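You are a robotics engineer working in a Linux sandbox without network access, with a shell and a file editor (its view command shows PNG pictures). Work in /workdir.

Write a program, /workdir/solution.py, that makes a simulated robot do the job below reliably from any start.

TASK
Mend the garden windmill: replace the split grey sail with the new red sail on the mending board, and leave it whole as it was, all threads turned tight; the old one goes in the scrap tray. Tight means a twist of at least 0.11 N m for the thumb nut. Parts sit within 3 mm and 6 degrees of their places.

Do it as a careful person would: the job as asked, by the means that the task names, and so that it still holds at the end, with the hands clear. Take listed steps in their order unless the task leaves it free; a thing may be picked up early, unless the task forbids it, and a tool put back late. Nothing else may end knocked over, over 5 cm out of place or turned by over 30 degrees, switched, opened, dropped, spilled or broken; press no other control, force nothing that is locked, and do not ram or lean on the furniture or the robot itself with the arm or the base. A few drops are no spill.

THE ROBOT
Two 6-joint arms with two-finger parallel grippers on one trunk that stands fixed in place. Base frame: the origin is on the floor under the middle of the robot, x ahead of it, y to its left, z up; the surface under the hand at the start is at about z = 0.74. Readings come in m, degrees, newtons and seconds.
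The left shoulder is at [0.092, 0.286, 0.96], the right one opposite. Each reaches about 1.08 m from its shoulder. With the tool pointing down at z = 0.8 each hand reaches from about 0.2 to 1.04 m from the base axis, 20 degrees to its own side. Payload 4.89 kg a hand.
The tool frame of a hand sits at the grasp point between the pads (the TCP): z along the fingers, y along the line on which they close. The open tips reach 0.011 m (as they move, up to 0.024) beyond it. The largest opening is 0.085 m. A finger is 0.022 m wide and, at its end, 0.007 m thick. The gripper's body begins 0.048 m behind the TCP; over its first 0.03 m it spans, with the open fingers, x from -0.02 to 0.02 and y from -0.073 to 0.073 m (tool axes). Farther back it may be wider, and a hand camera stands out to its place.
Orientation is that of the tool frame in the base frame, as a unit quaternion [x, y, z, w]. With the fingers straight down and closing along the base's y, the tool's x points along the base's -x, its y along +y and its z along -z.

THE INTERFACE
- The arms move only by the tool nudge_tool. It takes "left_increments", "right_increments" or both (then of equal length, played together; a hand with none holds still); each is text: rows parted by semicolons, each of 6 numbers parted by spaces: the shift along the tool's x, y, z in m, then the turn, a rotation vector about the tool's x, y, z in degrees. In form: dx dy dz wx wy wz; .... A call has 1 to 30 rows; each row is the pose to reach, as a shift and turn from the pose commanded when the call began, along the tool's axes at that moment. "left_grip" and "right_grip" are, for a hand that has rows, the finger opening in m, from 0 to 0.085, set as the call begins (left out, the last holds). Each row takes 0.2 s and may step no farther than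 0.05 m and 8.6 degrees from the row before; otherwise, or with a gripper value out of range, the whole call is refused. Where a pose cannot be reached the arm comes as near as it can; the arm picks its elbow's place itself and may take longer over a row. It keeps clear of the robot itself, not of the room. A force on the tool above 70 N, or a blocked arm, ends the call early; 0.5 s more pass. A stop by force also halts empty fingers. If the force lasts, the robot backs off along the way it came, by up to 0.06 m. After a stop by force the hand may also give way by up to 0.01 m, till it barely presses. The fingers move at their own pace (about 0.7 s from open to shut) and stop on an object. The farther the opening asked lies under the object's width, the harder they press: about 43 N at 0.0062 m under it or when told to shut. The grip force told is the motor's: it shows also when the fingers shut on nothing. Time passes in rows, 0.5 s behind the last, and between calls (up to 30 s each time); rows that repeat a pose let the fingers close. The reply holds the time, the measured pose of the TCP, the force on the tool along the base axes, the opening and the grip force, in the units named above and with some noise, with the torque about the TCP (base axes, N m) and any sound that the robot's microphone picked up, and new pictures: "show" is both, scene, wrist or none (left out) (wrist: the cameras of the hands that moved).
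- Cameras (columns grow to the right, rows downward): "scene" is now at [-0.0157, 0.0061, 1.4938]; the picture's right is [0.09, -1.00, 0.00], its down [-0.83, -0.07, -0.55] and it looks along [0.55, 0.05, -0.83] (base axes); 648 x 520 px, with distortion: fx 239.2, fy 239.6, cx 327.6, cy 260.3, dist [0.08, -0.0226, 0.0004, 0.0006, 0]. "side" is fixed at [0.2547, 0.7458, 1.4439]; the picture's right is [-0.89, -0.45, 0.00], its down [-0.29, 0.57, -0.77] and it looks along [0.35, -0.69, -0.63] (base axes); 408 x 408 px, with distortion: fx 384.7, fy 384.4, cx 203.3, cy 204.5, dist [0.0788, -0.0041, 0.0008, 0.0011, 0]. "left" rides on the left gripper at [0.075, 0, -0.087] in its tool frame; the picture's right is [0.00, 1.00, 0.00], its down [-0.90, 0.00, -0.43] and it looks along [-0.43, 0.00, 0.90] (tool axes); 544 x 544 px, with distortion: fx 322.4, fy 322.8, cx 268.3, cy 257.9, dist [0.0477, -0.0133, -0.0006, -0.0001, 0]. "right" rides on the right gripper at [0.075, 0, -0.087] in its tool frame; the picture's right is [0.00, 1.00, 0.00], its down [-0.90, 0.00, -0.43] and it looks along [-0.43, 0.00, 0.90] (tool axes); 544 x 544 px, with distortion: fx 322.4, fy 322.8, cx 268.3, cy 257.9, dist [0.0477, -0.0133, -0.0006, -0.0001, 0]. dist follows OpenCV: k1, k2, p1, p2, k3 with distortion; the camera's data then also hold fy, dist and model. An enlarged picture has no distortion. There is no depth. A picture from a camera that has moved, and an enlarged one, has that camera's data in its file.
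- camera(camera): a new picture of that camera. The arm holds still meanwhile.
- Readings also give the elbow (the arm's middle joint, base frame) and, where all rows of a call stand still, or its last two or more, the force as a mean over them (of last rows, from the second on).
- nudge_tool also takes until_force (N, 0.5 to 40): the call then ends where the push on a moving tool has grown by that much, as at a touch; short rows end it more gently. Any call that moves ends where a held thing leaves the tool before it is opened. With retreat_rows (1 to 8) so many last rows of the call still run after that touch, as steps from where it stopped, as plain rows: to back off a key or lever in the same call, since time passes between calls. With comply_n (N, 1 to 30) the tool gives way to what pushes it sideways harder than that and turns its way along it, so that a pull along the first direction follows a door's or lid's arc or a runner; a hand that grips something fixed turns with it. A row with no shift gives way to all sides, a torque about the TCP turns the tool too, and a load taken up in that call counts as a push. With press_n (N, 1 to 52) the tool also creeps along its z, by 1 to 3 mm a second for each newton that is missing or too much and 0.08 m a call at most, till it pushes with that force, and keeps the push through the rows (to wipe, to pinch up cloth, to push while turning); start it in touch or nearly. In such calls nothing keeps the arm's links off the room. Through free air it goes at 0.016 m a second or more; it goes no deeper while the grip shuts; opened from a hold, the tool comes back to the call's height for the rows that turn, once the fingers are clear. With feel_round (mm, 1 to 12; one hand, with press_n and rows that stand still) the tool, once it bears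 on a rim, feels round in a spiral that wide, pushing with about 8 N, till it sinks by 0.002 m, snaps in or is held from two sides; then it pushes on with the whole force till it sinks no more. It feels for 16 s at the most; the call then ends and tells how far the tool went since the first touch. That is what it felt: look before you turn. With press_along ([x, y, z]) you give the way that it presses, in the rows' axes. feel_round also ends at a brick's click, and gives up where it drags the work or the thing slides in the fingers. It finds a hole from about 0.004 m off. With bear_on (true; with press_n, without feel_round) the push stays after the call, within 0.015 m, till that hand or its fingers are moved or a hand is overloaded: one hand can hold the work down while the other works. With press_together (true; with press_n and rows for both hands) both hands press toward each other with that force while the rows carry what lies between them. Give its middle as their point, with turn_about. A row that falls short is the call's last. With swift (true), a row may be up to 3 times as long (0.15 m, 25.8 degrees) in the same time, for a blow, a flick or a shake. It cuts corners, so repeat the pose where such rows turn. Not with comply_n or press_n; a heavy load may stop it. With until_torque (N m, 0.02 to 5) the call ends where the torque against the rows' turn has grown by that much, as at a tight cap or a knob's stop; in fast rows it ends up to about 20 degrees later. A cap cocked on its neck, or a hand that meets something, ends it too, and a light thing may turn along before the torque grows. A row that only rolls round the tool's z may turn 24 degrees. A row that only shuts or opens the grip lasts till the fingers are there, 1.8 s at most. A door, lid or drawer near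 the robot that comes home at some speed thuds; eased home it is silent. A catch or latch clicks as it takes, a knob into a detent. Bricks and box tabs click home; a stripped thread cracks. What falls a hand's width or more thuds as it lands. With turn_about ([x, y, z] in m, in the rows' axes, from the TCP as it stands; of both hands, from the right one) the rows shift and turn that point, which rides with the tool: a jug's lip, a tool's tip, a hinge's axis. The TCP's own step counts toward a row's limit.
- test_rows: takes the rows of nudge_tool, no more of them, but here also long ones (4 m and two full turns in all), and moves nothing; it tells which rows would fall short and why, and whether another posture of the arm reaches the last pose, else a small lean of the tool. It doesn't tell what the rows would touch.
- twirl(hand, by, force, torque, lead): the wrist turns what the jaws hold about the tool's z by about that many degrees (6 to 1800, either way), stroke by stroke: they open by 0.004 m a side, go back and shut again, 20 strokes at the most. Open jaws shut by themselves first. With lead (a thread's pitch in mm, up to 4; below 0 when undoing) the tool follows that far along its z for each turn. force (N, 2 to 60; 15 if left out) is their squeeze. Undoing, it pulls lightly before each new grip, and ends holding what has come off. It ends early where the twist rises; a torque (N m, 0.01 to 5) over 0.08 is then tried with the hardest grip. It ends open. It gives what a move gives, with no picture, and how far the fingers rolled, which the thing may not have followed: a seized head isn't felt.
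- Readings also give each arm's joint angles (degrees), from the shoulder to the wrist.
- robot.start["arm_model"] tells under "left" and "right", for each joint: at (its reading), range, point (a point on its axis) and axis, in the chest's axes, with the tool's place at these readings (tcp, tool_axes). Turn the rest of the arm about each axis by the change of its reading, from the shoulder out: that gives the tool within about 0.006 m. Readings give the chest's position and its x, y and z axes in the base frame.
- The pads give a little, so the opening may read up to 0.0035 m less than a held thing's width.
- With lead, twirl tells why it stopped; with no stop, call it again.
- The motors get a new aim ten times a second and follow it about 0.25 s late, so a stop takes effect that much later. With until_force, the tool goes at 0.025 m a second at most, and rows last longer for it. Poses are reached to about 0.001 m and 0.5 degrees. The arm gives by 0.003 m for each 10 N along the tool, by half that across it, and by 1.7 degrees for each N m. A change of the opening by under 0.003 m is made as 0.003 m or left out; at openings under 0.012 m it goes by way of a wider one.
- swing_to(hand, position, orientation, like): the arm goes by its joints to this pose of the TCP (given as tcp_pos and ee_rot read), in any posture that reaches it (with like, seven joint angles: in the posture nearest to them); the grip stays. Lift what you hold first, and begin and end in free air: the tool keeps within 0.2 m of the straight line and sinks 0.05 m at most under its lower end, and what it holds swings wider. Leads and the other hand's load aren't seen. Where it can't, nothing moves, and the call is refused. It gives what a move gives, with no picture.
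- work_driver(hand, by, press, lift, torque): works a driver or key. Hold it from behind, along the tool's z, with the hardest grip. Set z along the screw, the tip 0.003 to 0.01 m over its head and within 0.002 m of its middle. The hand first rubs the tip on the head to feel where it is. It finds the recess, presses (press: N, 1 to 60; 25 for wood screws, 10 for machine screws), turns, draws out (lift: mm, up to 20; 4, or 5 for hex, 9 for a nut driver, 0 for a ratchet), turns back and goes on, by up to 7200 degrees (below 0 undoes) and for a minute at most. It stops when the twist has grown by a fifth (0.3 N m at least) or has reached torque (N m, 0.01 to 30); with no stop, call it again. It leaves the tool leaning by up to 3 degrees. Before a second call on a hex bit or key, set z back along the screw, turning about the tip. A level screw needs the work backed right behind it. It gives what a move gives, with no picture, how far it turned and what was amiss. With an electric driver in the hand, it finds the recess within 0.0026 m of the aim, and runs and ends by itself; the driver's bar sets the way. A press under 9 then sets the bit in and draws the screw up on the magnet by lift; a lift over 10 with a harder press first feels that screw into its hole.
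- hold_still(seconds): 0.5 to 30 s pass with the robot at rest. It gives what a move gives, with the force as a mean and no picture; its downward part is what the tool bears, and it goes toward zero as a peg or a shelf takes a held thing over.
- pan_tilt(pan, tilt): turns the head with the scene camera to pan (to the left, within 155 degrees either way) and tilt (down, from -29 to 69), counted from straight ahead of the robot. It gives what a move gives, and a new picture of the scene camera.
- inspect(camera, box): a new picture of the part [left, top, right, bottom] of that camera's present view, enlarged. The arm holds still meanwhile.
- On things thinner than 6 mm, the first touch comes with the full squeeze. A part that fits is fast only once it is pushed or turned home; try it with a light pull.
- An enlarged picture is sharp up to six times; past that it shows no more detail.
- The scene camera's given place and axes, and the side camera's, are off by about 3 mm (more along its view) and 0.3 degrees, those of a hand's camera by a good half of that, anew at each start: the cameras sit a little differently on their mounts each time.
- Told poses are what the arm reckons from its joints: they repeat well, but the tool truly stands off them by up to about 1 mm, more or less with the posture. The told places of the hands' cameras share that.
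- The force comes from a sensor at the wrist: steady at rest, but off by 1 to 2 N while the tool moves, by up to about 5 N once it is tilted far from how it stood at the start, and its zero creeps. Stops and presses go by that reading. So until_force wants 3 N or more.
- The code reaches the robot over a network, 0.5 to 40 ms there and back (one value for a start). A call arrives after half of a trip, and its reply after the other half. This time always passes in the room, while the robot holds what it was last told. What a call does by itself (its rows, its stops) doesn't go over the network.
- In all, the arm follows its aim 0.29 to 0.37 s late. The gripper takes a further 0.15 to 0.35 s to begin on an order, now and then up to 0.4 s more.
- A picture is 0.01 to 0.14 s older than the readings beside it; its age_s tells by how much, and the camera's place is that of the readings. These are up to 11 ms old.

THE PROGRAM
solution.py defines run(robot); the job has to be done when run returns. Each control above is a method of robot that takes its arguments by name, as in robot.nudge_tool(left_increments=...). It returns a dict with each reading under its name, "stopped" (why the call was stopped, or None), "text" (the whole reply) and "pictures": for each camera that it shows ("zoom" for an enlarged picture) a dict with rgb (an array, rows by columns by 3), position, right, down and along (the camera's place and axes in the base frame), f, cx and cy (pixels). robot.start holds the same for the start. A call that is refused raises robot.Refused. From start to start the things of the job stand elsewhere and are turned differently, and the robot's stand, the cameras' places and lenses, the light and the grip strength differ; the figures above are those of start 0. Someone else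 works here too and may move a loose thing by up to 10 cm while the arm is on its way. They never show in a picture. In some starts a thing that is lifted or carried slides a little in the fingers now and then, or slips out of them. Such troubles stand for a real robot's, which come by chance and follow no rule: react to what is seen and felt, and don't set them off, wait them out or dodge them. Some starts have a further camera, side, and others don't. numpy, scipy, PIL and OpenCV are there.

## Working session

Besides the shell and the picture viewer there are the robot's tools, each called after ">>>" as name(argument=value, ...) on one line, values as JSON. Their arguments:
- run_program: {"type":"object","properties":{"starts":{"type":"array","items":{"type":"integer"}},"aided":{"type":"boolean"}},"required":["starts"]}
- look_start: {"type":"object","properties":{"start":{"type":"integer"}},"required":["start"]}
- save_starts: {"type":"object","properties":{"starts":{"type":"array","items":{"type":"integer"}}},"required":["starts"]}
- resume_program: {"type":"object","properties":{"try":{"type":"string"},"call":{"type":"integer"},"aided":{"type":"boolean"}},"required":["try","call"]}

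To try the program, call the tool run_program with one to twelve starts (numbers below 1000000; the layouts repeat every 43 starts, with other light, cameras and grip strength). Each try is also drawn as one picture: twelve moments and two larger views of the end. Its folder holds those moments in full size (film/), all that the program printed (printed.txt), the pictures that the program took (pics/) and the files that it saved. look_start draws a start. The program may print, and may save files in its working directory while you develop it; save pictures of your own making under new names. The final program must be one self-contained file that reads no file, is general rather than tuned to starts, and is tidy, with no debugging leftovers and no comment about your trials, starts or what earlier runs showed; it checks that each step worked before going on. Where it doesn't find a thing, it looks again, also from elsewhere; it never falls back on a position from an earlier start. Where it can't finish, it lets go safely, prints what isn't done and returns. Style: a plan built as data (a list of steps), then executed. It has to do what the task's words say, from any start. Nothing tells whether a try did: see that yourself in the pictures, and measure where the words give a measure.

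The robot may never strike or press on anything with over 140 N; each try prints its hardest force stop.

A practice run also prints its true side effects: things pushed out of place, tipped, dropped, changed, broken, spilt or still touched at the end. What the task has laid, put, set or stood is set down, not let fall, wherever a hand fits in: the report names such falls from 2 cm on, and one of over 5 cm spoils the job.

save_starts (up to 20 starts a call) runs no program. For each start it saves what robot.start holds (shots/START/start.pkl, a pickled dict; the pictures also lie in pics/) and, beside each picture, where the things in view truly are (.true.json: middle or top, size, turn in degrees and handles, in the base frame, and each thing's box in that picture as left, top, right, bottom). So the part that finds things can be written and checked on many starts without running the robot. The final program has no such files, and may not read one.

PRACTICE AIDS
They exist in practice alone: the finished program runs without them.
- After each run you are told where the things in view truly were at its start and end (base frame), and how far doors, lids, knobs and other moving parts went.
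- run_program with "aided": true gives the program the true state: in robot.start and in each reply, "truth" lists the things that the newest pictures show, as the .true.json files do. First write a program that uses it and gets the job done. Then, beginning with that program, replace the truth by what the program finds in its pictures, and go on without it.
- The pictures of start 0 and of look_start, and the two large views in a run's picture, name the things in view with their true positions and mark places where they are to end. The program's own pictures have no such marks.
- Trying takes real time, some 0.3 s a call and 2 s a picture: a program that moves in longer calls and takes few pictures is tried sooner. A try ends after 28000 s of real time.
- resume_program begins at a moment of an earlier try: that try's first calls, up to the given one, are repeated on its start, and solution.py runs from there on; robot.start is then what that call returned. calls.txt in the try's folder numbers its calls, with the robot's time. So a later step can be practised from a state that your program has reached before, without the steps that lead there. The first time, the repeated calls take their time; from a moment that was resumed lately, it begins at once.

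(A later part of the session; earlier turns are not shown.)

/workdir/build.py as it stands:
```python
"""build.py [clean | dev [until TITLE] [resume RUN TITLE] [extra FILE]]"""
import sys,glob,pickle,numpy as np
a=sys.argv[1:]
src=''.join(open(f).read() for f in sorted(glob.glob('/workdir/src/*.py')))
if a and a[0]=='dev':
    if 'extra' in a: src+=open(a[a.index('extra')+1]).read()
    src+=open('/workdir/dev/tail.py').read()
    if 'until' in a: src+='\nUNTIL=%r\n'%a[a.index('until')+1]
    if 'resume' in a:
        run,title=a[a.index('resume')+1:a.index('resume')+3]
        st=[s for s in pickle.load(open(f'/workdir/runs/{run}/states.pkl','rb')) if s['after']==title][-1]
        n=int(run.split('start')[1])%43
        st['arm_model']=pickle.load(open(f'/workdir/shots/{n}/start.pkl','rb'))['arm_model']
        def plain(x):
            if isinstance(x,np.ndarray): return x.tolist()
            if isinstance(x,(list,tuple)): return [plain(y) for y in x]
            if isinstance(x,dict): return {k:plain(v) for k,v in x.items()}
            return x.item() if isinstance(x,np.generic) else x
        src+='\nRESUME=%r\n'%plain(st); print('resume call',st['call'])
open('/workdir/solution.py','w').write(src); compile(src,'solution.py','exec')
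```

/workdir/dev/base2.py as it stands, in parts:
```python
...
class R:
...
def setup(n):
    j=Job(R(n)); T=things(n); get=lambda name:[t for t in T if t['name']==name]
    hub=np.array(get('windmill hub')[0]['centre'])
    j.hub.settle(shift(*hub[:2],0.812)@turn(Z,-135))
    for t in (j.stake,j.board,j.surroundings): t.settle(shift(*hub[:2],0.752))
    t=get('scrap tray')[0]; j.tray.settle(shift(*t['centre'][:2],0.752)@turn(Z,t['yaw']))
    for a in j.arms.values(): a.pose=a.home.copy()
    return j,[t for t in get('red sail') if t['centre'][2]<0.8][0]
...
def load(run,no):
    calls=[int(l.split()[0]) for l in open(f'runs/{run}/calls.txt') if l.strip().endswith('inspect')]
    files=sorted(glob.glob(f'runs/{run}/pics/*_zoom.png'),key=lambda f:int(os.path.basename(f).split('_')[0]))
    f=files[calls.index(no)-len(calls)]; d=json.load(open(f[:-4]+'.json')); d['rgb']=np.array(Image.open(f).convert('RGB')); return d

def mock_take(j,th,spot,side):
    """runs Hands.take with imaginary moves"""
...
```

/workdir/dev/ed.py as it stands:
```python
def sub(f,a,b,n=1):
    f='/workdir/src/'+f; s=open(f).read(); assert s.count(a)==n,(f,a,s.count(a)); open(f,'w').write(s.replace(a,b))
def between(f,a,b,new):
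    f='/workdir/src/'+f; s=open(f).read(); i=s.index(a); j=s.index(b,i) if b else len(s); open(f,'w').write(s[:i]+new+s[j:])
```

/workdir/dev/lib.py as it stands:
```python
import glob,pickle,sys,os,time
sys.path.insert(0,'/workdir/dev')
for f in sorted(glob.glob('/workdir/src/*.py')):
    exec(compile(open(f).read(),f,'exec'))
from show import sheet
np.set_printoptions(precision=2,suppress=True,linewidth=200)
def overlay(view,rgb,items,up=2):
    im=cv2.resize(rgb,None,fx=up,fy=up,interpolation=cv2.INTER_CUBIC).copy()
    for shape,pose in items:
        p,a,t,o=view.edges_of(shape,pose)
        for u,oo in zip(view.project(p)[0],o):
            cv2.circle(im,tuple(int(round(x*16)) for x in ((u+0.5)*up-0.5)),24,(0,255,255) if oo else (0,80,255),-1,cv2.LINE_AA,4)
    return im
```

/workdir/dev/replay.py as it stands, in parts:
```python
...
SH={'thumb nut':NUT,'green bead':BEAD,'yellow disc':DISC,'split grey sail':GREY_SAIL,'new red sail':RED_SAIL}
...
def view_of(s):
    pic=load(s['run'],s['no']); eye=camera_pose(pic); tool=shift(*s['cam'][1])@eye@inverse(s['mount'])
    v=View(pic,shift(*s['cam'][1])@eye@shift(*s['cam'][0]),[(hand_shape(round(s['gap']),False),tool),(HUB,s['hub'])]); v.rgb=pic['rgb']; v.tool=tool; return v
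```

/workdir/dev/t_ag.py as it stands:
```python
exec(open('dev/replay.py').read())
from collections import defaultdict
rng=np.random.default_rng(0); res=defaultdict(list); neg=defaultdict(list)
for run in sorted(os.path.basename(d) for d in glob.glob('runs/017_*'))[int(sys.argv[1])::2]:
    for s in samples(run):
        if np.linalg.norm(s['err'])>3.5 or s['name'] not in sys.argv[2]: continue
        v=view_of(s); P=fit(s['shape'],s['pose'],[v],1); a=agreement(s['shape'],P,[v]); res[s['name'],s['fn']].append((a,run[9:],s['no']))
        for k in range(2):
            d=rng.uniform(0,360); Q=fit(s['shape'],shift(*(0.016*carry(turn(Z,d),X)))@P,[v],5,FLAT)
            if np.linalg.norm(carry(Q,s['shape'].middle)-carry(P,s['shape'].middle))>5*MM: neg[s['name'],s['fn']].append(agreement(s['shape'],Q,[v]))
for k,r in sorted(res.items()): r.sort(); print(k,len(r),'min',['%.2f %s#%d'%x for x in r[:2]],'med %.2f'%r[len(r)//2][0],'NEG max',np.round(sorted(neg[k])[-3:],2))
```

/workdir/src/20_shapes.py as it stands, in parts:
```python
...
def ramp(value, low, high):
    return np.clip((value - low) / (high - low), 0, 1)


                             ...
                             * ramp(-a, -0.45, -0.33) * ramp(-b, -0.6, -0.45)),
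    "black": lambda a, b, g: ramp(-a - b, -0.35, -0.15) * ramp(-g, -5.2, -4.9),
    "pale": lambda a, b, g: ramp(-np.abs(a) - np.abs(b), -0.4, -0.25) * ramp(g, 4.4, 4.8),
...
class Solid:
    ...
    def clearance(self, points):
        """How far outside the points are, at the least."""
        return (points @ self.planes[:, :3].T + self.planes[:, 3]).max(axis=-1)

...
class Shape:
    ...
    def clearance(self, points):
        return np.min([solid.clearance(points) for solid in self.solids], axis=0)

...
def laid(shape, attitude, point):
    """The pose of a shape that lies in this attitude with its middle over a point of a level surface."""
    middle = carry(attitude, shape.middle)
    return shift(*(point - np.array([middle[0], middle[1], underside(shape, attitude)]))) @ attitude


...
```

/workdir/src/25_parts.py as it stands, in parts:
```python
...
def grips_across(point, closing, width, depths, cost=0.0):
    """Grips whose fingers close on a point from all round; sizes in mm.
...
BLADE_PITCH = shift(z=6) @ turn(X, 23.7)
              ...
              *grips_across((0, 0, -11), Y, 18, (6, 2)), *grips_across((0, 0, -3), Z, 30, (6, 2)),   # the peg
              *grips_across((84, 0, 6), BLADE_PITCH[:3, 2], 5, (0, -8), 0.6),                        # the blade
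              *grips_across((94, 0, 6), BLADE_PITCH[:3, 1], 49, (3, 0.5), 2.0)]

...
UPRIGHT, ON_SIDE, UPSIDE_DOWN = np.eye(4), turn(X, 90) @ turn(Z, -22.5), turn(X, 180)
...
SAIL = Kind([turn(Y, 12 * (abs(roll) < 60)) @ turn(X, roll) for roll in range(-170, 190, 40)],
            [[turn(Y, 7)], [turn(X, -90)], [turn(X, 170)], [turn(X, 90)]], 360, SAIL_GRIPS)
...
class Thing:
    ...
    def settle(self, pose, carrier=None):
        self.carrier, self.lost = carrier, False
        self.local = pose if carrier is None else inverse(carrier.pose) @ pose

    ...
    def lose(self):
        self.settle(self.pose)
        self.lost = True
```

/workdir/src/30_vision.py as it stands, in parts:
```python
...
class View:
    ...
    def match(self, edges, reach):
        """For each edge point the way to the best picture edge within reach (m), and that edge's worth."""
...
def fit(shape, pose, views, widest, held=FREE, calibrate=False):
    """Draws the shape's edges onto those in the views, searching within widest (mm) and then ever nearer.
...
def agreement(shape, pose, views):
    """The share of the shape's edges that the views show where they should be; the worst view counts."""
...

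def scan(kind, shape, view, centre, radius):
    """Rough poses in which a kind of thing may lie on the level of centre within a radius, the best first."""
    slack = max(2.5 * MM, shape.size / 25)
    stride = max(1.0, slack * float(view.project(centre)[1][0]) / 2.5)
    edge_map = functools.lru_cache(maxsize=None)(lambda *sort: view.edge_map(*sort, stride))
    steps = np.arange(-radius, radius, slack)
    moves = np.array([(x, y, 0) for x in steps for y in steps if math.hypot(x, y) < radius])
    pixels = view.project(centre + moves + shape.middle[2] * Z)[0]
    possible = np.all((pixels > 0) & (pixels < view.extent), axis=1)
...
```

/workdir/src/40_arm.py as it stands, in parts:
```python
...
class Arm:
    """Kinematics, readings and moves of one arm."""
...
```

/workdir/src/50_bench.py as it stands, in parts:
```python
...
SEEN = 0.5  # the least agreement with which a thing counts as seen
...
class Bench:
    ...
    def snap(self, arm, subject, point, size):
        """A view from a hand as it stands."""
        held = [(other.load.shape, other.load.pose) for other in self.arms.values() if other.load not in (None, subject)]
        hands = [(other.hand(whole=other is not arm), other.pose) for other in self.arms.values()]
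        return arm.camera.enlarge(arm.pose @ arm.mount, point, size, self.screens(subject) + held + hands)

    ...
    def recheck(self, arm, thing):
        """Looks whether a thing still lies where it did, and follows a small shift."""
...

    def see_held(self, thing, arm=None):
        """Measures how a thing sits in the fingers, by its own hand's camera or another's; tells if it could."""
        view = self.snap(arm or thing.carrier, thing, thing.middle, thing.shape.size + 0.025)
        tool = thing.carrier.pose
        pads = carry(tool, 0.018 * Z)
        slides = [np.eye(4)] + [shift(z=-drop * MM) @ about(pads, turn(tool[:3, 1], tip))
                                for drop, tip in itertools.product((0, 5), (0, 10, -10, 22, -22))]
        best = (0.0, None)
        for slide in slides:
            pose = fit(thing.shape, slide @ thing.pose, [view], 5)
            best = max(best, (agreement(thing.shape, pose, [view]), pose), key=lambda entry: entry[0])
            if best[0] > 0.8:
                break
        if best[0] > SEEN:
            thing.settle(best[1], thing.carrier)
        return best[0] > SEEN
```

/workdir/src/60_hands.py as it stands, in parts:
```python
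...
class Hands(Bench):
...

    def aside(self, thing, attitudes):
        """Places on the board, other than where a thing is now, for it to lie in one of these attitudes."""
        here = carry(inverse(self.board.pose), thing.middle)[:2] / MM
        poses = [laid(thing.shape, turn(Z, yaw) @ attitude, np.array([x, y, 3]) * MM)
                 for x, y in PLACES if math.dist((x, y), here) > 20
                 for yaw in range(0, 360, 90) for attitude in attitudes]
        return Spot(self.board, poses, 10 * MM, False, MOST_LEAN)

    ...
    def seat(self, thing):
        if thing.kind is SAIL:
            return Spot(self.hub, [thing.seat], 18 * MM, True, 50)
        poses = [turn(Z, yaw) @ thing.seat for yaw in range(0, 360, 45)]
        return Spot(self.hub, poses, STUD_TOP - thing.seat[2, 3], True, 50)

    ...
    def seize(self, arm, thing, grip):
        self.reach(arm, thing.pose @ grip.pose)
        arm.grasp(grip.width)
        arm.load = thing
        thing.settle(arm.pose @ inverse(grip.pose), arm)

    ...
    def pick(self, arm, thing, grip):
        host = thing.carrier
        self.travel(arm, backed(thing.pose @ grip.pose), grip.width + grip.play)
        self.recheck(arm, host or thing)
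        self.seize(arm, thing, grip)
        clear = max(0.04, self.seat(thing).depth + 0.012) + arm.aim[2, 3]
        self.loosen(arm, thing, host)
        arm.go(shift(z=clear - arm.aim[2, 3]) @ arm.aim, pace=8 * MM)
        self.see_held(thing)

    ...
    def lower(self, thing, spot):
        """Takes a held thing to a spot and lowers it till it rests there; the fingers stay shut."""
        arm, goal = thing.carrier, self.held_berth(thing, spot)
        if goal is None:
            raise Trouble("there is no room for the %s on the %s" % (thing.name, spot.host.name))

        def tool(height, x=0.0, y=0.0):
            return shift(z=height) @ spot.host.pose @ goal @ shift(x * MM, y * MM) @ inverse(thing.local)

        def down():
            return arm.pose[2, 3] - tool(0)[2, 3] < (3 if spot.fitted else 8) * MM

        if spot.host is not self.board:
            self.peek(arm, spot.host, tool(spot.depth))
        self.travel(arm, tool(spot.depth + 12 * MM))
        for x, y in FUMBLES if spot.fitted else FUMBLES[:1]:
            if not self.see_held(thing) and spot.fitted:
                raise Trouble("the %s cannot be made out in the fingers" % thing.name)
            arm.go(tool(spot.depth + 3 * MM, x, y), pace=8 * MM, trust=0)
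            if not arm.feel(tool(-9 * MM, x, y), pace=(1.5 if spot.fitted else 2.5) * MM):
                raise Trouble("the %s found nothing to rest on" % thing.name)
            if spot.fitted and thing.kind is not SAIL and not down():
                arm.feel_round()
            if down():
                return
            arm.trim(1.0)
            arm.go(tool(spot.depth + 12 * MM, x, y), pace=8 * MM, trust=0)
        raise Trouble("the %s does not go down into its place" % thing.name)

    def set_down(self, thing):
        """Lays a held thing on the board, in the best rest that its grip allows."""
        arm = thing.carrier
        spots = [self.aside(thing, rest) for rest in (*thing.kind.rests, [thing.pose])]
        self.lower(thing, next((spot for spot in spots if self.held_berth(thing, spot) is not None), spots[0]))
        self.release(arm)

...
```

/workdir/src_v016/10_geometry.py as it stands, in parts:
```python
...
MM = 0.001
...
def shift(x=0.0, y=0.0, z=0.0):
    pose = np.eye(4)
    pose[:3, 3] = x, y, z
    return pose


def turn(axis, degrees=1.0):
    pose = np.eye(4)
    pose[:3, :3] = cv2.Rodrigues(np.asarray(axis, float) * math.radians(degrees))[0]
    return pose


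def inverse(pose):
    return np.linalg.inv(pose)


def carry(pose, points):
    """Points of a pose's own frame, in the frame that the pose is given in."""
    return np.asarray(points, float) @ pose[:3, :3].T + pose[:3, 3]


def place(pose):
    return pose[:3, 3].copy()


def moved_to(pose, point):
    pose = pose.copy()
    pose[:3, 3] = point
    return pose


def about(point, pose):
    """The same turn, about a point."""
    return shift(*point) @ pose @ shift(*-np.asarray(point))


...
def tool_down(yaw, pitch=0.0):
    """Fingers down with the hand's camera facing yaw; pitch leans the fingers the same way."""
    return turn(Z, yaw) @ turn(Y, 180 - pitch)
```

```bash
cd /workdir && ls runs | tail -22 | tr '\n' ' '; cat dev/base2.py; grep -n "SET green bead\|TROUBLE" runs/017_start50/log.txt | cut -c1-220 | head -30
```

```text
010_start0 011_start0 012_start0 013_start0 014_start0 015_start0 016_start1 016_start13 016_start16 016_start23 016_start39 016_start4 017_start47 017_start49 017_start50 017_start64 017_start69 017_start76 017_start79 017_start80 017_start81 017_start84 exec(open('dev/lib.py').read())
import json
class R:
    def __init__(s,n): s.start=pickle.load(open(f'shots/{n}/start.pkl','rb'))
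def things(n):
    T=[]
    for f in glob.glob(f'shots/{n}/pics/*.true.json'): T+=json.load(open(f))['things']
    return T
def setup(n):
    j=Job(R(n)); T=things(n); get=lambda name:[t for t in T if t['name']==name]
    hub=np.array(get('windmill hub')[0]['centre'])
    j.hub.settle(shift(*hub[:2],0.812)@turn(Z,-135))
    for t in (j.stake,j.board,j.surroundings): t.settle(shift(*hub[:2],0.752))
    t=get('scrap tray')[0]; j.tray.settle(shift(*t['centre'][:2],0.752)@turn(Z,t['yaw']))
    for a in j.arms.values(): a.pose=a.home.copy()
    return j,[t for t in get('red sail') if t['centre'][2]<0.8][0]
def desc(g): return 'tip %s z %s y %s w%.0f+%.0f'%(np.round(carry(g.pose,tip_reach(g.width)*Z)*1e3),np.round(g.pose[:3,2],1),np.round(g.pose[:3,1],1),g.width*1e3,g.play*1e3)
def plan(j,th,spot,side):
    t=time.time(); arms=sorted(j.arms.values(),key=lambda a:a.side!=side)
    for a in arms:
        g=j.direct_grip(a,th,spot)
        if g:
            T=th.pose@g.pose; c,b=j.berth(a,th,g,spot); G=spot.host.pose@b@g.pose
            return '%s %s yaw %.0f lean %.0f cost %.1f -> yaw %.0f lean %.0f cost %.1f (%.1fs)'%(a.side,desc(g),heading(-T[:3,0]),lean(T),j.grip_cost(a,th,th.pose,g),heading(-G[:3,0]),lean(G),c,time.time()-t)
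    for gv,tk in (arms,arms[::-1]):
        p=j.relay(gv,tk,th,spot)
        if p: return 'RELAY %s %s lean %.0f | %s | meet %s leans %.0f (%.1fs)'%(gv.side,desc(p[0]),lean(th.pose@p[0].pose),desc(p[1]),np.round(place(p[2]),2),lean(p[2]@p[0].pose),time.time()-t)
    return 'NONE (%.1fs)'%(time.time()-t)

from PIL import Image
def load(run,no):
    calls=[int(l.split()[0]) for l in open(f'runs/{run}/calls.txt') if l.strip().endswith('inspect')]
    files=sorted(glob.glob(f'runs/{run}/pics/*_zoom.png'),key=lambda f:int(os.path.basename(f).split('_')[0]))
    f=files[calls.index(no)-len(calls)]; d=json.load(open(f[:-4]+'.json')); d['rgb']=np.array(Image.open(f).convert('RGB')); return d

def mock_take(j,th,spot,side):
    """runs Hands.take with imaginary moves"""
    out=[]; t=time.time()
    def pick(arm,thing,g):
        T=thing.pose@g.pose; out.append('%s %s lean %.0f'%(arm.side[0],desc(g).split(' z ')[0]+' w%.0f+%.0f'%(g.width*1e3,g.play*1e3),lean(T)))
        arm.pose=T; arm.load=thing; arm.width=g.width; thing.settle(thing.pose,arm)
    def lower(thing,sp):
        b=j.held_berth(thing,sp); arm=thing.carrier; arm.pose=shift(z=-.002)@sp.host.pose@b@inverse(thing.local); out.append('down %s lean %.0f'%(Rotation.from_matrix(b[:3,:3]).as_euler('ZYX',degrees=True).round(),lean(arm.pose)))
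    def release(arm,host=None): th=arm.load; th.settle(th.pose); arm.load=None; arm.pose=arm.home.copy()
    def over(gv,tk,thing,a,b,pose): out.append('RELAY %s %s lean %.0f -> %s'%(gv.side[0],desc(a).split(' z ')[0]+' w%.0f'%(a.width*1e3),lean(thing.pose@a.pose),desc(b).split(' z ')[0]))
    def locate(thing):
        P=thing.pose
        if thing.kind is SAIL and P[2,2]>0.9: P=laid(thing.shape,turn(Z,heading(P[:3,0]))@turn(Y,12)@turn(X,-32),np.r_[thing.middle[:2],0.752])
        thing.settle(P)
    j.pick,j.lower,j.release,j.hand_over,j.locate=pick,lower,release,over,locate
    try: j.take(th,spot,side)
    except Trouble: out.append('FAIL')
    for a in j.arms.values(): a.load=None; a.pose=a.home.copy()
    return '; '.join(out)+' (%.0fs)'%(time.time()-t)
105:    SET green bead <- seize [560.24 -30.09 843.16] [-134.6    0.1    0.1] err [ 0.24 -0.09 -0.84] d [0.23 0.29 0.56] inhand [-0.    0.   27.24] [   0.    -0.  -172.5]
115:    SET green bead <- see_held [559.31 -30.57 882.62] [-134.3   -0.     0.2] err [-0.69 -0.57 -1.38] d [-0.63 -0.6  -0.15] inhand [ 0.87 -0.09 27.38] [  -0.2   -0.2 -172.2]
118:    SET green bead <- see_held [474.35 147.9  783.4 ] [-177.9    0.1   -0.2] err [-0.65 -0.1  -0.6 ] d [0.02 0.3  0.38] inhand [ 0.88  0.22 27.  ] [   0.1   -0.  -171.1]
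121:    SET green bead <- release [474.65 149.12 758.3 ] [-179.     0.1   -0.2] err [-0.35  0.12 -0.7 ] d [0. 0. 0.] 
125:    SET green bead <- recheck [474.77 149.17 758.3 ] [-179.8    0.1   -0.2] err [-0.23  0.17 -0.7 ] d [0.11 0.05 0.  ] 
300:    SET green bead <- recheck [474.89 148.71 758.3 ] [-179.     0.1   -0.2] err [-0.11 -0.29 -0.7 ] d [ 0.12 -0.46  0.  ] 
304:    SET green bead <- seize [475.2  148.66 758.16] [-178.8   -0.     0.1] err [ 0.2  -0.34 -0.84] d [ 0.3  -0.09 -0.13] inhand [ 0.    0.   27.24] [   0.    -0.  -172.5]
318:    SET green bead <- see_held [474.13 148.92 797.99] [-178.6    0.2   -0.5] err [-0.87 -0.08 -1.01] d [-0.43  0.43  0.03] inhand [ 0.48  0.38 27.21] [   0.3    0.9 -172.3]
334:    SET green bead <- see_held [554.23 -29.83 889.19] [173.   33.8   5.3] err [-7.77  1.17 10.19] d [-3.55 -0.58 12.71] inhand [ 4.01 -0.78 14.54] [-52.6   6.9 170.9]
341:    SET green bead <- see_held [560.51 -30.08 863.85] [178.3  -3.   -2.4] err [-0.49 -0.08 -1.15] d [ -0.63   1.33 -11.77] inhand [-2.13 -0.44 24.68] [-48.4   3.3 172.1]
348:    SET green bead <- see_held [561.45 -30.59 876.89] [178.8  -1.9  -1.5] err [-0.55 -0.59 -1.11] d [-0.16  0.37  0.29] inhand [-1.85 -0.06 24.53] [-45.3   0.8 172.1]
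355:    SET green bead <- see_held [559.71 -29.64 876.48] [178.8   0.5  -0.5] err [-0.29  0.36 -0.52] d [ 0.16  0.07 -0.07] inhand [-2.03 -0.   24.51] [-46.    1.1 171.4]
362:    SET green bead <- see_held [561.54 -31.25 876.55] [179.7   0.6   0. ] err [-0.46 -0.25 -0.45] d [-0.27 -0.17 -0.21] inhand [-1.89 -0.17 24.83] [-46.9   1.  171.2]
369:    SET green bead <- see_held [561.83 -31.5  877.55] [179.5  -0.5  -0.1] err [-0.17 -0.5  -0.45] d [0.24 0.17 0.3 ] inhand [-1.95  0.   24.45] [-45.9   0.7 171.2]
376:    SET green bead <- see_held [560.2  -29.74 875.92] [-179.4   -0.    -0.5] err [ 0.2   0.26 -1.08] d [-0.02  0.05 -0.31] inhand [-2.1   0.04 24.72] [-46.4   0.4 170.9]
383:    SET green bead <- see_held [558.59 -31.18 875.91] [-179.7   -0.4   -0.3] err [-0.41 -0.18 -0.09] d [-0.11 -0.13  0.37] inhand [-1.8  -0.07 24.46] [-46.    0.1 170.9]
390:    SET green bead <- see_held [562.43 -30.58 877.21] [-180.    -0.2    0.1] err [-0.57  0.42 -0.79] d [ 0.02 -0.25 -0.24] inhand [-1.93 -0.32 24.66] [-45.7   0.  171.1]
397:    SET green bead <- see_held [560.47 -31.68 877.52] [-179.9   -0.1    0.5] err [-0.53  0.32 -0.48] d [-0.04  0.45  0.11] inhand [-1.86  0.14 24.57] [-45.9   0.6 171.1]
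404:    SET green bead <- see_held [562.41 -29.53 876.87] [-179.9    0.2   -0.1] err [-0.59  0.47 -1.13] d [ 0.19 -0.05 -0.31] inhand [-2.17  0.07 24.75] [-46.    0.4 170.9]
411:    SET green bead <- see_held [558.2  -29.94 875.46] [179.2   0.3  -0.8] err [ 0.2   0.06 -0.54] d [0.15 0.07 0.32] inhand [-2.14  0.14 24.39] [-46.8  -0.4 170.7]
417:TROUBLE Trouble('the green bead does not go down into its place') 
422:    SET green bead <- see_held [561.25 -32.17 876.3 ] [-179.8   -1.    -0.1] err [-0.75 -0.17 -0.7 ] d [-0.43 -0.2  -0.14] inhand [-1.83 -0.04 24.74] [-45.5  -0.3 171.2]
423:TROUBLE Trouble('there is no room for the green bead on the board') 
428:    SET green bead <- see_held [561.24 -32.2  876.33] [-180.    -1.1    0.2] err [-0.76 -0.2  -0.67] d [-0.03 -0.08  0.03] inhand [-1.78 -0.12 24.73] [-45.3   0.1 171. ]
429:TROUBLE Trouble('there is no room for the green bead on the board') 
434:    SET green bead <- see_held [561.28 -32.2  876.28] [-179.8   -0.8    0.1] err [-0.72 -0.2  -0.72] d [ 0.07  0.02 -0.05] inhand [-1.87 -0.11 24.74] [-45.7   0.  171.1]
435:TROUBLE Trouble('there is no room for the green bead on the board') 
440:    SET green bead <- see_held [561.26 -32.2  876.31] [-179.9   -0.9    0.2] err [-0.74 -0.2  -0.69] d [-0.03 -0.01  0.03] inhand [-1.83 -0.11 24.73] [-45.5   0.1 171. ]
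441:TROUBLE Trouble('there is no room for the green bead on the board') 
```

```bash
cd /workdir && sed -n '/#334/,/#350/p' runs/017_start50/log.txt | cut -c1-230 | head -5; awk '/STEP put the green bead back/{f=1} f' runs/017_start50/log.txt | grep -v agree | sed -n '14,42p' | cut -c1-200
```

```text
    SET green bead <- see_held [554.23 -29.83 889.19] [173.   33.8   5.3] err [-7.77  1.17 10.19] d [-3.55 -0.58 12.71] inhand [ 4.01 -0.78 14.54] [-52.6   6.9 170.9]
  #211 t411 nudge l r8  p [572.4 -31.  871.8] f [-1.6 -1.   0.4] mz -0.11 g 20.5 j6 24.0  
  #212 t413 nudge l r24 {'until_force': 4.0} p [572.1 -30.8 865.4] f [-1.7 -0.8 -0.9] mz -0.15 g 20.5 j6 24.0 STOP 7 (left hand): touch 
  #213 t430 nudge l r2 {'press_n': 5, 'feel_round': 3, 'press_along': [-0.5605, -0.0787, 0.8244]} p [572.1 -32.4 862.3] f [-1.41 -0.5   4.88] mz -0.15 g 20.5 j6 24.6  
   TEXT left joints allow a turn about the tool's z of: [200.0, -150.0] | the left tool went since the first touch: [-0.0004, -0.0013, -0.0006]
  #214 t432 nudge l r6  p [572.3 -31.4 878.4] f [-1.3 -0.6 -0.6] mz -0.09 g 20.5 j6 23.4  
    SET green bead <- see_held [560.51 -30.08 863.85] [178.3  -3.   -2.4] err [-0.49 -0.08 -1.15] d [ -0.63   1.33 -11.77] inhand [-2.13 -0.44 24.68] [-48.4   3.3 172.1]
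  #216 t433 nudge l r2  p [572.2 -31.5 881.5] f [-1.3 -1.4  0. ] mz -0.15 g 20.5 j6 23.4  
  #217 t434 nudge l r24 {'until_force': 4.0} p [572.3 -31.5 881.2] f [-0.9 -1.4  0.7] mz -0.14 g 20.5 j6 23.4 STOP 3 (left hand): touch 
  #218 t440 nudge l r2 {'press_n': 5, 'feel_round': 3, 'press_along': [-0.5205, -0.0406, 0.8529]} p [570.9 -30.4 862.2] f [-0.94 -1.03  2.94] mz -0.13 g 20.5 j6 23.1 STOP 2 (left hand): it sank and be
   TEXT left joints allow a turn about the tool's z of: [190.0, -150.0] | the left tool went since the first touch: [-0.0012, 0.001, -0.019] | stopped in row 2 (left hand): it sank and bears again, or
  #219 t442 nudge l r7  p [572.4 -31.2 891.8] f [-1.5 -0.8 -0.1] mz -0.1 g 20.5 j6 24.3  
    SET green bead <- see_held [561.45 -30.59 876.89] [178.8  -1.9  -1.5] err [-0.55 -0.59 -1.11] d [-0.16  0.37  0.29] inhand [-1.85 -0.06 24.53] [-45.3   0.8 172.1]
  #221 t444 nudge l r3  p [571.2 -30.8 883.1] f [-1.3 -1.2  0.5] mz -0.1 g 20.5 j6 24.8  
  #222 t445 nudge l r24 {'until_force': 4.0} p [570.9 -30.2 881. ] f [-1.8 -0.4  1. ] mz -0.09 g 20.5 j6 24.8 STOP 5 (left hand): touch 
  #223 t465 nudge l r2 {'press_n': 5, 'feel_round': 3, 'press_along': [-0.4921, -0.018, 0.8704]} p [569.8 -27.1 861.9] f [-1.28 -0.48  4.53] mz -0.09 g 20.5 j6 24.8  
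   TEXT left joints allow a turn about the tool's z of: [200.0, -150.0] | the left tool went since the first touch: [-0.0017, 0.0036, -0.0002]
  #224 t467 nudge l r7  p [570.1 -30.1 891.8] f [-1.1 -0.9 -0.2] mz -0.09 g 20.5 j6 24.6  
    SET green bead <- see_held [559.71 -29.64 876.48] [178.8   0.5  -0.5] err [-0.29  0.36 -0.52] d [ 0.16  0.07 -0.07] inhand [-2.03 -0.   24.51] [-46.    1.1 171.4]
  #226 t468 nudge l r3  p [572.1 -29.9 882.6] f [-1.6 -1.2  0.3] mz -0.12 g 20.5 j6 24.8  
  #227 t469 nudge l r24 {'until_force': 4.0} p [572.  -29.7 881.6] f [-1.7 -1.   1.1] mz -0.1 g 20.5 j6 24.8 STOP 4 (left hand): touch 
  #228 t476 nudge l r2 {'press_n': 5, 'feel_round': 3, 'press_along': [-0.5, -0.0237, 0.8657]} p [571.3 -27.8 862.4] f [-1.69 -0.66  3.15] mz -0.09 g 20.5 j6 24.6 STOP 2 (left hand): it sank and bears
   TEXT left joints allow a turn about the tool's z of: [200.0, -150.0] | the left tool went since the first touch: [-0.0011, 0.0018, -0.0192] | stopped in row 2 (left hand): it sank and bears again, 
  #229 t478 nudge l r7  p [572.4 -31.2 892. ] f [-1.4 -0.6 -0.6] mz -0.06 g 20.5 j6 24.9  
    SET green bead <- see_held [561.54 -31.25 876.55] [179.7   0.6   0. ] err [-0.46 -0.25 -0.45] d [-0.27 -0.17 -0.21] inhand [-1.89 -0.17 24.83] [-46.9   1.  171.2]
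  #231 t479 nudge l r3  p [572.2 -31.6 883.8] f [-1.6 -1.   0.4] mz -0.09 g 20.5 j6 24.8  
  #232 t480 nudge l r24 {'until_force': 4.0} p [572.2 -31.6 881.6] f [-1.2 -0.8  1. ] mz -0.08 g 20.5 j6 24.8 STOP 5 (left hand): touch 
  #233 t486 nudge l r2 {'press_n': 5, 'feel_round': 3, 'press_along': [-0.5091, -0.0219, 0.8604]} p [571.6 -29.6 862.2] f [-1.62 -0.56  3.23] mz -0.09 g 20.5 j6 24.5 STOP 2 (left hand): it sank and be
   TEXT left joints allow a turn about the tool's z of: [200.0, -150.0] | the left tool went since the first touch: [-0.0007, 0.0019, -0.0192] | stopped in row 2 (left hand): it sank and bears again, 
```

```bash
cd /workdir && cp -r src src_v017 && python3 - <<'E'
exec(open('dev/ed.py').read())
between('50_bench.py','    def see_held(self, thing, arm=None):',None,'''    def see_held(self, thing, arm=None):
        """Measures how a thing sits in the fingers, by its own hand's camera or another's; tells if it could."""
        view = self.snap(arm or thing.carrier, thing, thing.middle, thing.shape.size + 0.025)
        share, pose = fit_held(thing.shape, thing.pose, thing.carrier.pose, view)
        if share > SEEN:
            thing.settle(pose, thing.carrier)
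        return share > SEEN
''')
sub('30_vision.py','''def scan(kind, shape''','''def fit_held(shape, pose, tool, view):
    """The likeliest pose of a shape that may have slid or tipped in the fingers, with its agreement.

    The farther a pose stands out of the former one, the better it has to agree.
    """
    pads, found = carry(tool, 0.018 * Z), []
    for drop, tip in itertools.product((0, 5), (0, 10, -10, 22, -22)):
        slid = fit(shape, shift(z=-drop * MM) @ about(pads, turn(tool[:3, 1], tip)) @ pose, [view], 5)
        share = agreement(shape, slid, [view])
        stray = shape.clearance(carry(inverse(pose) @ slid, shape.corners)).max() / shape.size
        found.append((share - stray, share, slid))
        if share - stray > 0.75:
            break
    return max(found, key=lambda entry: entry[0])[1:]


def scan(kind, shape''')
sub('20_shapes.py','''    "black": lambda a, b, g: ramp(-a - b, -0.35, -0.15) * ramp(-g, -5.2, -4.9),''','''    "black": lambda a, b, g: np.maximum(ramp(-a - b, -0.35, -0.15) * ramp(-g, -5.2, -4.9), ramp(-g, -4.45, -4.15)),''')
E
cat dev/lib.py
cat > dev/t_held.py <<'E'
exec(open('dev/replay.py').read())
import sys
def held(run):
    L=open(f'runs/{run}/log.txt').read().split('\n'); cams=pickle.load(open(f'runs/{run}/states.pkl','rb'))[-1]['cams']
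    mount=Arm(R(0),'left').mount; gap={'l':85,'r':85}; side='l'; no=None; hub=None; local={}; good={}
    for l in L:
        m=re.match(r'\s+#\d+ t\d+ \S+ (.) .* g ([\d.]+) j6',l)
        if m: side=m[1]; gap[side]=float(m[2])
        m=re.match(r'\s+agree ([\d.]+) \[(\d+)\]',l)
        if m: no=int(m[2])
        m=re.match(r'\s+SET (.*) <- (\S+) \[([^\]]*)\] \[([^\]]*)\] err (\[[^\]]*\])?',l)
        if not m: continue
        P=np.eye(4); P[:3,:3]=Rotation.from_euler('ZYX',np.array(m[4].split(),float),degrees=True).as_matrix(); mid=np.array(m[3].split(),float)*MM
        if m[1]=='windmill': hub=moved_to(P,mid+0.012*Z)
        h=re.search(r'inhand \[([^\]]*)\] \[([^\]]*)\]',l)
        if h and m[1] in SH:
            loc=turn(Y,-180)@turn(np.array(h[2].split(),float)); loc[:3,3]=np.array(h[1].split(),float)*MM
            if m[2]=='see_held' and m[5]:
                err=np.array(m[5][1:-1].split(),float)
                yield dict(run=run,no=no,name=m[1],shape=SH[m[1]],before=local[m[1]],after=loc,true=mid-err*MM,err=err,gap=gap[side],cam=cams[1+(side=='r')],hub=hub,mount=mount)
                if np.linalg.norm(err)>4: continue
            local[m[1]]=loc
for run in sorted(os.path.basename(d) for d in glob.glob('runs/%s_*'%sys.argv[2]))[int(sys.argv[1])::2]:
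    out=[]
    for s in held(run):
        v=view_of(s); P=v.tool@s['before']
        if np.linalg.norm(carry(P,s['shape'].middle)-s['true'])>0.03: continue
        a,Q=fit_held(s['shape'],P,v.tool,v); e=(carry(Q,s['shape'].middle)-s['true'])/MM
        if a<0.62 or np.linalg.norm(e)>2.5 or np.linalg.norm(s['err'])>2.5: out.append('#%d %s a%.2f new %.1f old %.1f'%(s['no'],s['name'][-6:],a,np.linalg.norm(e),np.linalg.norm(s['err'])))
    print(run,'; '.join(out),flush=True)
E
(python3 dev/t_held.py 0 017 > /tmp/a0 2>&1 &  python3 dev/t_held.py 1 017 > /tmp/a1 2>&1; wait); cat /tmp/a0 /tmp/a1 | cut -c1-600
```

```text
import glob,pickle,sys,os,time
sys.path.insert(0,'/workdir/dev')
for f in sorted(glob.glob('/workdir/src/*.py')):
    exec(compile(open(f).read(),f,'exec'))
from show import sheet
np.set_printoptions(precision=2,suppress=True,linewidth=200)
def overlay(view,rgb,items,up=2):
    im=cv2.resize(rgb,None,fx=up,fy=up,interpolation=cv2.INTER_CUBIC).copy()
    for shape,pose in items:
        p,a,t,o=view.edges_of(shape,pose)
        for u,oo in zip(view.project(p)[0],o):
            cv2.circle(im,tuple(int(round(x*16)) for x in ((u+0.5)*up-0.5)),24,(0,255,255) if oo else (0,80,255),-1,cv2.LINE_AA,4)
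    return im
017_start47 
017_start50 #167 d sail a1.00 new 4.9 old 1.0; #210 n bead a0.73 new 1.3 old 12.9
017_start69 
017_start79 
017_start81 
017_start49 
017_start64 
017_start76 #86 n bead a0.73 new 1.7 old 13.0; #89 n bead a0.78 new 1.6 old 12.5; #92 n bead a0.77 new 1.6 old 12.6; #95 n bead a0.77 new 1.6 old 12.4
017_start80 #131 y sail a0.96 new 1.1 old 14.5; #134 y sail a0.97 new 1.5 old 23.6; #136 y sail a0.91 new 0.8 old 27.1; #189 d sail a0.99 new 8.0 old 0.6
017_start84 #231 mb nut a0.99 new 1.0 old 17.2; #234 mb nut a0.99 new 1.1 old 16.4; #236 mb nut a0.97 new 1.4 old 17.5; #258 mb nut a0.98 new 1.2 old 3.6
```

```bash
cd /workdir && grep -n -B12 -A3 "agree .* \[189\]" runs/017_start80/log.txt | cut -c1-230 | head -32
```

```text
288-     agree 0.98 [180] <- see_held
289-    SET new red sail <- see_held [ 559.7  -130.14  801.71] [107.8  -0.6 -89.2] err [-0.3   0.86 -0.29] d [-1.26 -0.24  0.72] inhand [83.84 -4.03 21.88] [-113.6    0.4    1.1]
290-  #181 t390 nudge r r24  p [ 681.5 -112.1  963.4] f [ 2.1  0.7 -2.2] mz 0.28 g 4.8 j6 -3.5  
291-  #182 t396 nudge l r27 {'grip': 0.03} p [628.4 -14.2 999.2] f [1.4 0.3 4.1] mz -0.01 g 30.4 j6 -163.1  
292-     agree 0.99 [183] <- see_held
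293-    SET new red sail <- see_held [648.77 -95.33 945.46] [ -1.2   0.  -56.8] err [-0.23 -0.33 -0.54] d [-2.28  0.06 -0.83] inhand [86.13 -4.7  22.36] [-113.5    0.2   -0.5]
294-  #184 t398 nudge l r7  p [627.8 -55.1 971.5] f [1.5 0.7 4.4] mz -0.03 g 30.4 j6 -158.4  
295-  #185 t400 nudge l r6 {'until_force': 6} p [627.4 -73.9 958.4] f [1.3 0.3 4.1] mz 0.0 g 30.4 j6 -155.6  
296-  #186 t402 nudge l r3 {'grip': 0.0115} p [627.3 -74.  959.3] f [ 1.84 -1.19  5.04] mz -0.12 g 17.9 j6 -155.9  
297-    SET new red sail <- seize [648.61 -95.55 945.44] [ -1.2   0.  -56.7] err [-0.39 -0.55 -0.56] d [-0.16 -0.22 -0.04] inhand [-30.     0.    25.39] [ -0.   0. 180.]
298-  #187 t404 nudge r r3 {'grip': 0.011} p [ 681.2 -111.7  963.2] f [ 2.22  0.77 -1.97] mz 0.32 g 10.9 j6 -3.3  
299-  #188 t406 nudge r r7  p [ 680.7 -149.2  988.5] f [ 2.9  0.7 -2.1] mz 0.38 g 10.9 j6 -9.7  
300:     agree 0.89 [189] <- see_held
301-    SET new red sail <- see_held [648.86 -94.79 945.49] [ -1.3   0.1 -57.2] err [-0.14  0.21 -0.51] d [0.25 0.91 0.16] inhand [-29.77  -0.37  24.54] [   0.3    0.7 -180. ]
302-  #190 t409 nudge r r12  p [ 468.8 -480.6 1081.7] f [ 0.9 -0.1 -0.7] mz 0.0 g 10.9 j6 -27.5  
303-  #191 t416 nudge l r30  p [796.7  59.7 924.4] f [-0.5  0.2  0.4] mz 0.01 g 17.9 j6 55.6  
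```

```bash
cd /workdir && python3 - <<'E'
exec(open('dev/ed.py').read())
sub('60_hands.py','''        self.recheck(arm, host or thing)
        self.seize(arm, thing, grip)
''','''        self.recheck(arm, host or thing)
        thing.lose()  # till it is gripped, for a grip that misses may shift it
        self.seize(arm, thing, grip)
''')
sub('60_hands.py','''    def aside(self, thing, attitudes):''','''    def aside(self, thing, attitudes, height=3):''')
sub('60_hands.py','''np.array([x, y, 3]) * MM)''','''np.array([x, y, height]) * MM)''')
sub('60_hands.py','''< (3 if spot.fitted else 8) * MM''','''< (3 if spot.fitted and thing.kind is SAIL else 8) * MM''')
sub('60_hands.py','''tool(-9 * MM, x, y)''','''tool(-18 * MM, x, y)''')
sub('60_hands.py','''        """Lays a held thing on the board, in the best rest that its grip allows."""
        arm = thing.carrier
        spots = [self.aside(thing, rest) for rest in (*thing.kind.rests, [thing.pose])]
''','''        """Lays a held thing on the board in the best rest that its grip allows, or else as it hangs."""
        arm = thing.carrier
        spots = [self.aside(thing, rest) for rest in thing.kind.rests]
        spots.append(self.aside(thing, [tool_down(0) @ thing.local], height=12))
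''')
sub('25_parts.py''',''',                        # the blade
              *grips_across((94, 0, 6), BLADE_PITCH[:3, 1], 49, (3, 0.5), 2.0)]''',''']                        # the blade''')
E
(python3 dev/t_ag.py 0 "thumb nut" > /tmp/a0 2>&1 &  python3 dev/t_ag.py 1 "thumb nut" > /tmp/a1 2>&1; wait); cat /tmp/a0 /tmp/a1 | cut -c1-300; cat dev/t_all.py; cat dev/t_drop.py
```

```text
('thumb nut', 'measure') 4 min ['0.76 69#274', '0.83 79#294'] med 0.89 NEG max [0.2  0.33 0.37]
('thumb nut', 'reach_nut') 9 min ['0.75 69#20', '0.85 81#20'] med 0.97 NEG max [0.26 0.29 0.3 ]
('thumb nut', 'recheck') 9 min ['0.76 81#205', '0.80 79#222'] med 0.82 NEG max [0.19 0.25 0.28]
('thumb nut', 'see_held') 18 min ['0.83 69#208', '0.88 69#71'] med 0.98 NEG max [0.48 0.49 0.54]
('thumb nut', 'measure') 5 min ['0.59 76#287', '0.61 49#295'] med 0.84 NEG max [0.28 0.32 0.41]
('thumb nut', 'reach_nut') 10 min ['0.73 64#20', '0.82 76#239'] med 0.99 NEG max [0.32 0.37 0.44]
('thumb nut', 'recheck') 11 min ['0.75 76#217', '0.77 49#224'] med 0.85 NEG max [0.28 0.37 0.37]
('thumb nut', 'see_held') 19 min ['0.80 76#223', '0.85 49#71'] med 0.96 NEG max [0.39 0.41 0.44]
exec(open('dev/base2.py').read())
PS=pickle.load(open('dev/poses.pkl','rb'))
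for n in map(int,sys.argv[1:]):
    j,red=setup(n)
    for name,xy in (('nut',(90,170)),('bead',(-85,180)),('disc',(90,250))):
        th=j.parts[name]; th.settle(laid(th.shape,UPRIGHT,place(j.board.pose)+np.r_[xy,0]*MM))
    th=j.parts['old sail']; o=plan(j,th,j.scrap(th),'right'); th.lose()
    th=j.parts['new sail']; th.settle(PS[n]); p=plan(j,th,j.seat(th),'right')
    print(n,p.replace('  ',' '),'' if o.startswith('right') and float(o.split('cost ')[2][:3])<1 else '| OLD '+o,flush=True)
exec(open('dev/base2.py').read())
PS=pickle.load(open('dev/poses.pkl','rb')); rng=np.random.default_rng(int(sys.argv[1]))
def fresh(n):
    j,red=setup(n)
    for name,xy in (('nut',(90,170)),('bead',(-85,180)),('disc',(90,250))):
        th=j.parts[name]; th.settle(laid(th.shape,UPRIGHT,place(j.board.pose)+np.r_[xy,0]*MM))
    j.parts['old sail'].lose(); return j
if sys.argv[1]=='0':
    j=fresh(41); th=j.parts['new sail']; th.settle(PS[41]); print(41,mock_take(j,th,j.seat(th),'right'))
for name,atts in (('bead',[ON_SIDE@turn(Z,s) for s in (0,15)]),('nut',[ON_SIDE,UPSIDE_DOWN]),('new sail',[turn(Y,-1)@turn(X,-90),turn(X,170),turn(X,90),turn(Y,12)@turn(X,-32)])):
  for att in atts:
    for k in range(int(sys.argv[2])):
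        n=rng.integers(43); j=fresh(n); th=j.parts[name]; th.local=np.eye(4); th.lose()
        while True:
            xy=rng.uniform((-.14,-.3),(.14,.3)); yaw=rng.uniform(0,360); P=laid(th.shape,turn(Z,yaw)@att,place(j.board.pose)+np.r_[xy,0])
            if j.room(th.shape,shift(z=.003)@P,th)>0.002 and np.linalg.norm(xy)>0.09: break
        th.settle(th.righted(P))
        sp=j.seat(th) if name!='nut' else Spot(j.hub,[turn(Z, yaw) @ shift(z=STUD_TOP - 1 * MM) for yaw in range(0, 360, 45)],MM,True,10)
        print(name,Rotation.from_matrix(att[:3,:3]).as_euler('ZYX',degrees=True).round().astype(int),n,(xy*1e3).astype(int),int(yaw),mock_take(j,th,sp,'left' if name!='new sail' else 'right'),flush=True)
```

```bash
cd /workdir && cat > dev/t_all2.py <<'E'
exec(open('dev/base2.py').read())
PS=pickle.load(open('dev/poses.pkl','rb'))
def fresh(n):
    j,red=setup(n)
    for name,xy in (('nut',(90,170)),('bead',(-85,180)),('disc',(90,250))):
        th=j.parts[name]; th.settle(laid(th.shape,UPRIGHT,place(j.board.pose)+np.r_[xy,0]*MM))
    j.parts['old sail'].lose(); return j
for n in map(int,sys.argv[1:]):
    j=fresh(n); th=j.parts['new sail']; th.settle(PS[n]); print(n,Rotation.from_matrix(PS[n][:3,:3]).as_euler('ZYX',degrees=True).round().astype(int),mock_take(j,th,j.seat(th),'right').replace('  ',' '),flush=True)
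E
(timeout 550 python3 dev/t_all2.py $(seq 0 2 42) > /tmp/a0 2>&1 &  timeout 550 python3 dev/t_all2.py $(seq 1 2 42) > /tmp/a1 2>&1; wait); cat /tmp/a0 /tmp/a1 | sort -n | cut -c1-260
```

```text
0 [-151   21   -3] r tip [31. 0. 1.] w18+12 lean 7 (1s)
1 [ 56  -1 -23] r tip [30. 0. 1.] w18+12 lean 23 (0s)
2 [-175   18  -13] r tip [31. 0. 1.] w18+12 lean 13 (0s)
3 [-177   13  -16] r tip [30. 0. 1.] w18+12 lean 20 (1s)
4 [124  12 -41] r tip [22. 0. 4.] w18+12 lean 43 (1s)
5 [-120   16  -28] r tip [31. 0. 1.] w18+12 lean 27 (1s)
6 [-39  -3  17] r tip [30. 0. 1.] w18+12 lean 17 (1s)
7 [129   9 -58] RELAY r tip [34. -0. 6.] w12 lean 33 -> tip [4. 0. 2.] (4s)
8 [-90   7  -3] r tip [30. 0. 4.] w18+12 lean 8 (1s)
9 [ 60   6 -27] r tip [30. 0. 1.] w18+12 lean 28 (1s)
10 [134  16 -29] r tip [31. 0. 1.] w18+12 lean 28 (1s)
11 [-86   9  -4] r tip [30. 0. 4.] w18+12 lean 10 (0s)
12 [-56  13 -16] r tip [37. 0. 1.] w18+6 lean 20 (1s)
13 [-110   -1  -90] RELAY r tip [ 0. 6. -3.] w30 lean 1 -> tip [36. 0. 1.] (3s)
14 [-107   16  -28] r tip [31. 0. 1.] w18+12 lean 27 (0s)
15 [-84   7   3] r tip [30. 0. 1.] w18+12 lean 7 (1s)
16 [-90   0   0] r tip [30. 0. 4.] w18+12 lean 0 (1s)
17 [-90   0   0] r tip [30. 0. 4.] w18+12 lean 0 (1s)
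18 [-162   12  -32] r tip [31. 0. 1.] w18+12 lean 31 (1s)
19 [-47  14 -11] r tip [30. 0. 1.] w18+12 lean 18 (0s)
20 [ 45  12 -32] r tip [31. 0. 1.] w18+12 lean 31 (1s)
21 [ -3  12 -25] r tip [4. 0. 4.] w18+12 lean 28 (1s)
22 [-33  13  -9] r tip [30. 0. 1.] w18+12 lean 16 (0s)
23 [-110   17  -21] r tip [30. 0. 1.] w18+12 lean 27 (2s)
24 [-30  12 -32] r tip [31. 0. 1.] w18+12 lean 31 (0s)
25 [ 78   5 -17] r tip [30. 0. 4.] w18+12 lean 18 (0s)
26 [58  5 13] r tip [30. 0. 1.] w18+12 lean 14 (0s)
27 [-90   0   0] r tip [30. 0. 4.] w18+12 lean 0 (1s)
28 [-155   18  -13] r tip [31. 0. 1.] w18+12 lean 13 (0s)
29 [ 36   5 -17] r tip [30. 0. 4.] w18+12 lean 18 (0s)
30 [-63  16 -15] r tip [31. 0. 1.] w18+12 lean 15 (0s)
31 [-43  18  -8] r tip [31. 0. 1.] w18+12 lean 8 (1s)
32 [-107   18   -8] r tip [31. 0. 1.] w18+12 lean 8 (0s)
33 [-76   6 -27] r tip [4. 0. 4.] w18+12 lean 28 (1s)
34 [-55   5 -17] r tip [30. 0. 4.] w18+12 lean 18 (0s)
35 [-42  17  -7] r tip [31. 0. 1.] w18+12 lean 7 (1s)
36 [-172   13  -23] r tip [4. 0. 4.] w18+12 lean 26 (2s)
37 [107  -1 -90] RELAY r tip [84. 0. 6.] w5 lean 24 -> tip [30. 0. 1.] (3s)
38 [-55  -5   9] r tip [30. 0. 4.] w18+12 lean 10 (0s)
39 [-163    0  170] RELAY r tip [ 2. 0. -5.] w18 lean 18 -> tip [31. 0. 1.] (4s)
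40 [6 0 0] r tip [30. 0. 4.] w18+12 lean 0 (1s)
41 [-30  12 -32] r tip [34. 0. 6.] w12+12 lean 56; down [ 0.  0. -90.] lean 30; RELAY r tip [ 2. 6. -3.] w30 lean 15 -> tip [37. 0. 1.] (17s)
42 [124   9 -58] RELAY r tip [ 1. 2. -3.] w30 lean 32 -> tip [30. 0. 1.] (4s)
```

```bash
cd /workdir && python3 build.py dev && python3 dev/names.py
```

```text
unused ['run']
unused methods set()
unknown self. set()
long [(301, 122), (322, 121), (460, 123), (881, 121), (904, 123), (1018, 121), (1039, 121), (1180, 131), (1187, 126)] lines 1596
```

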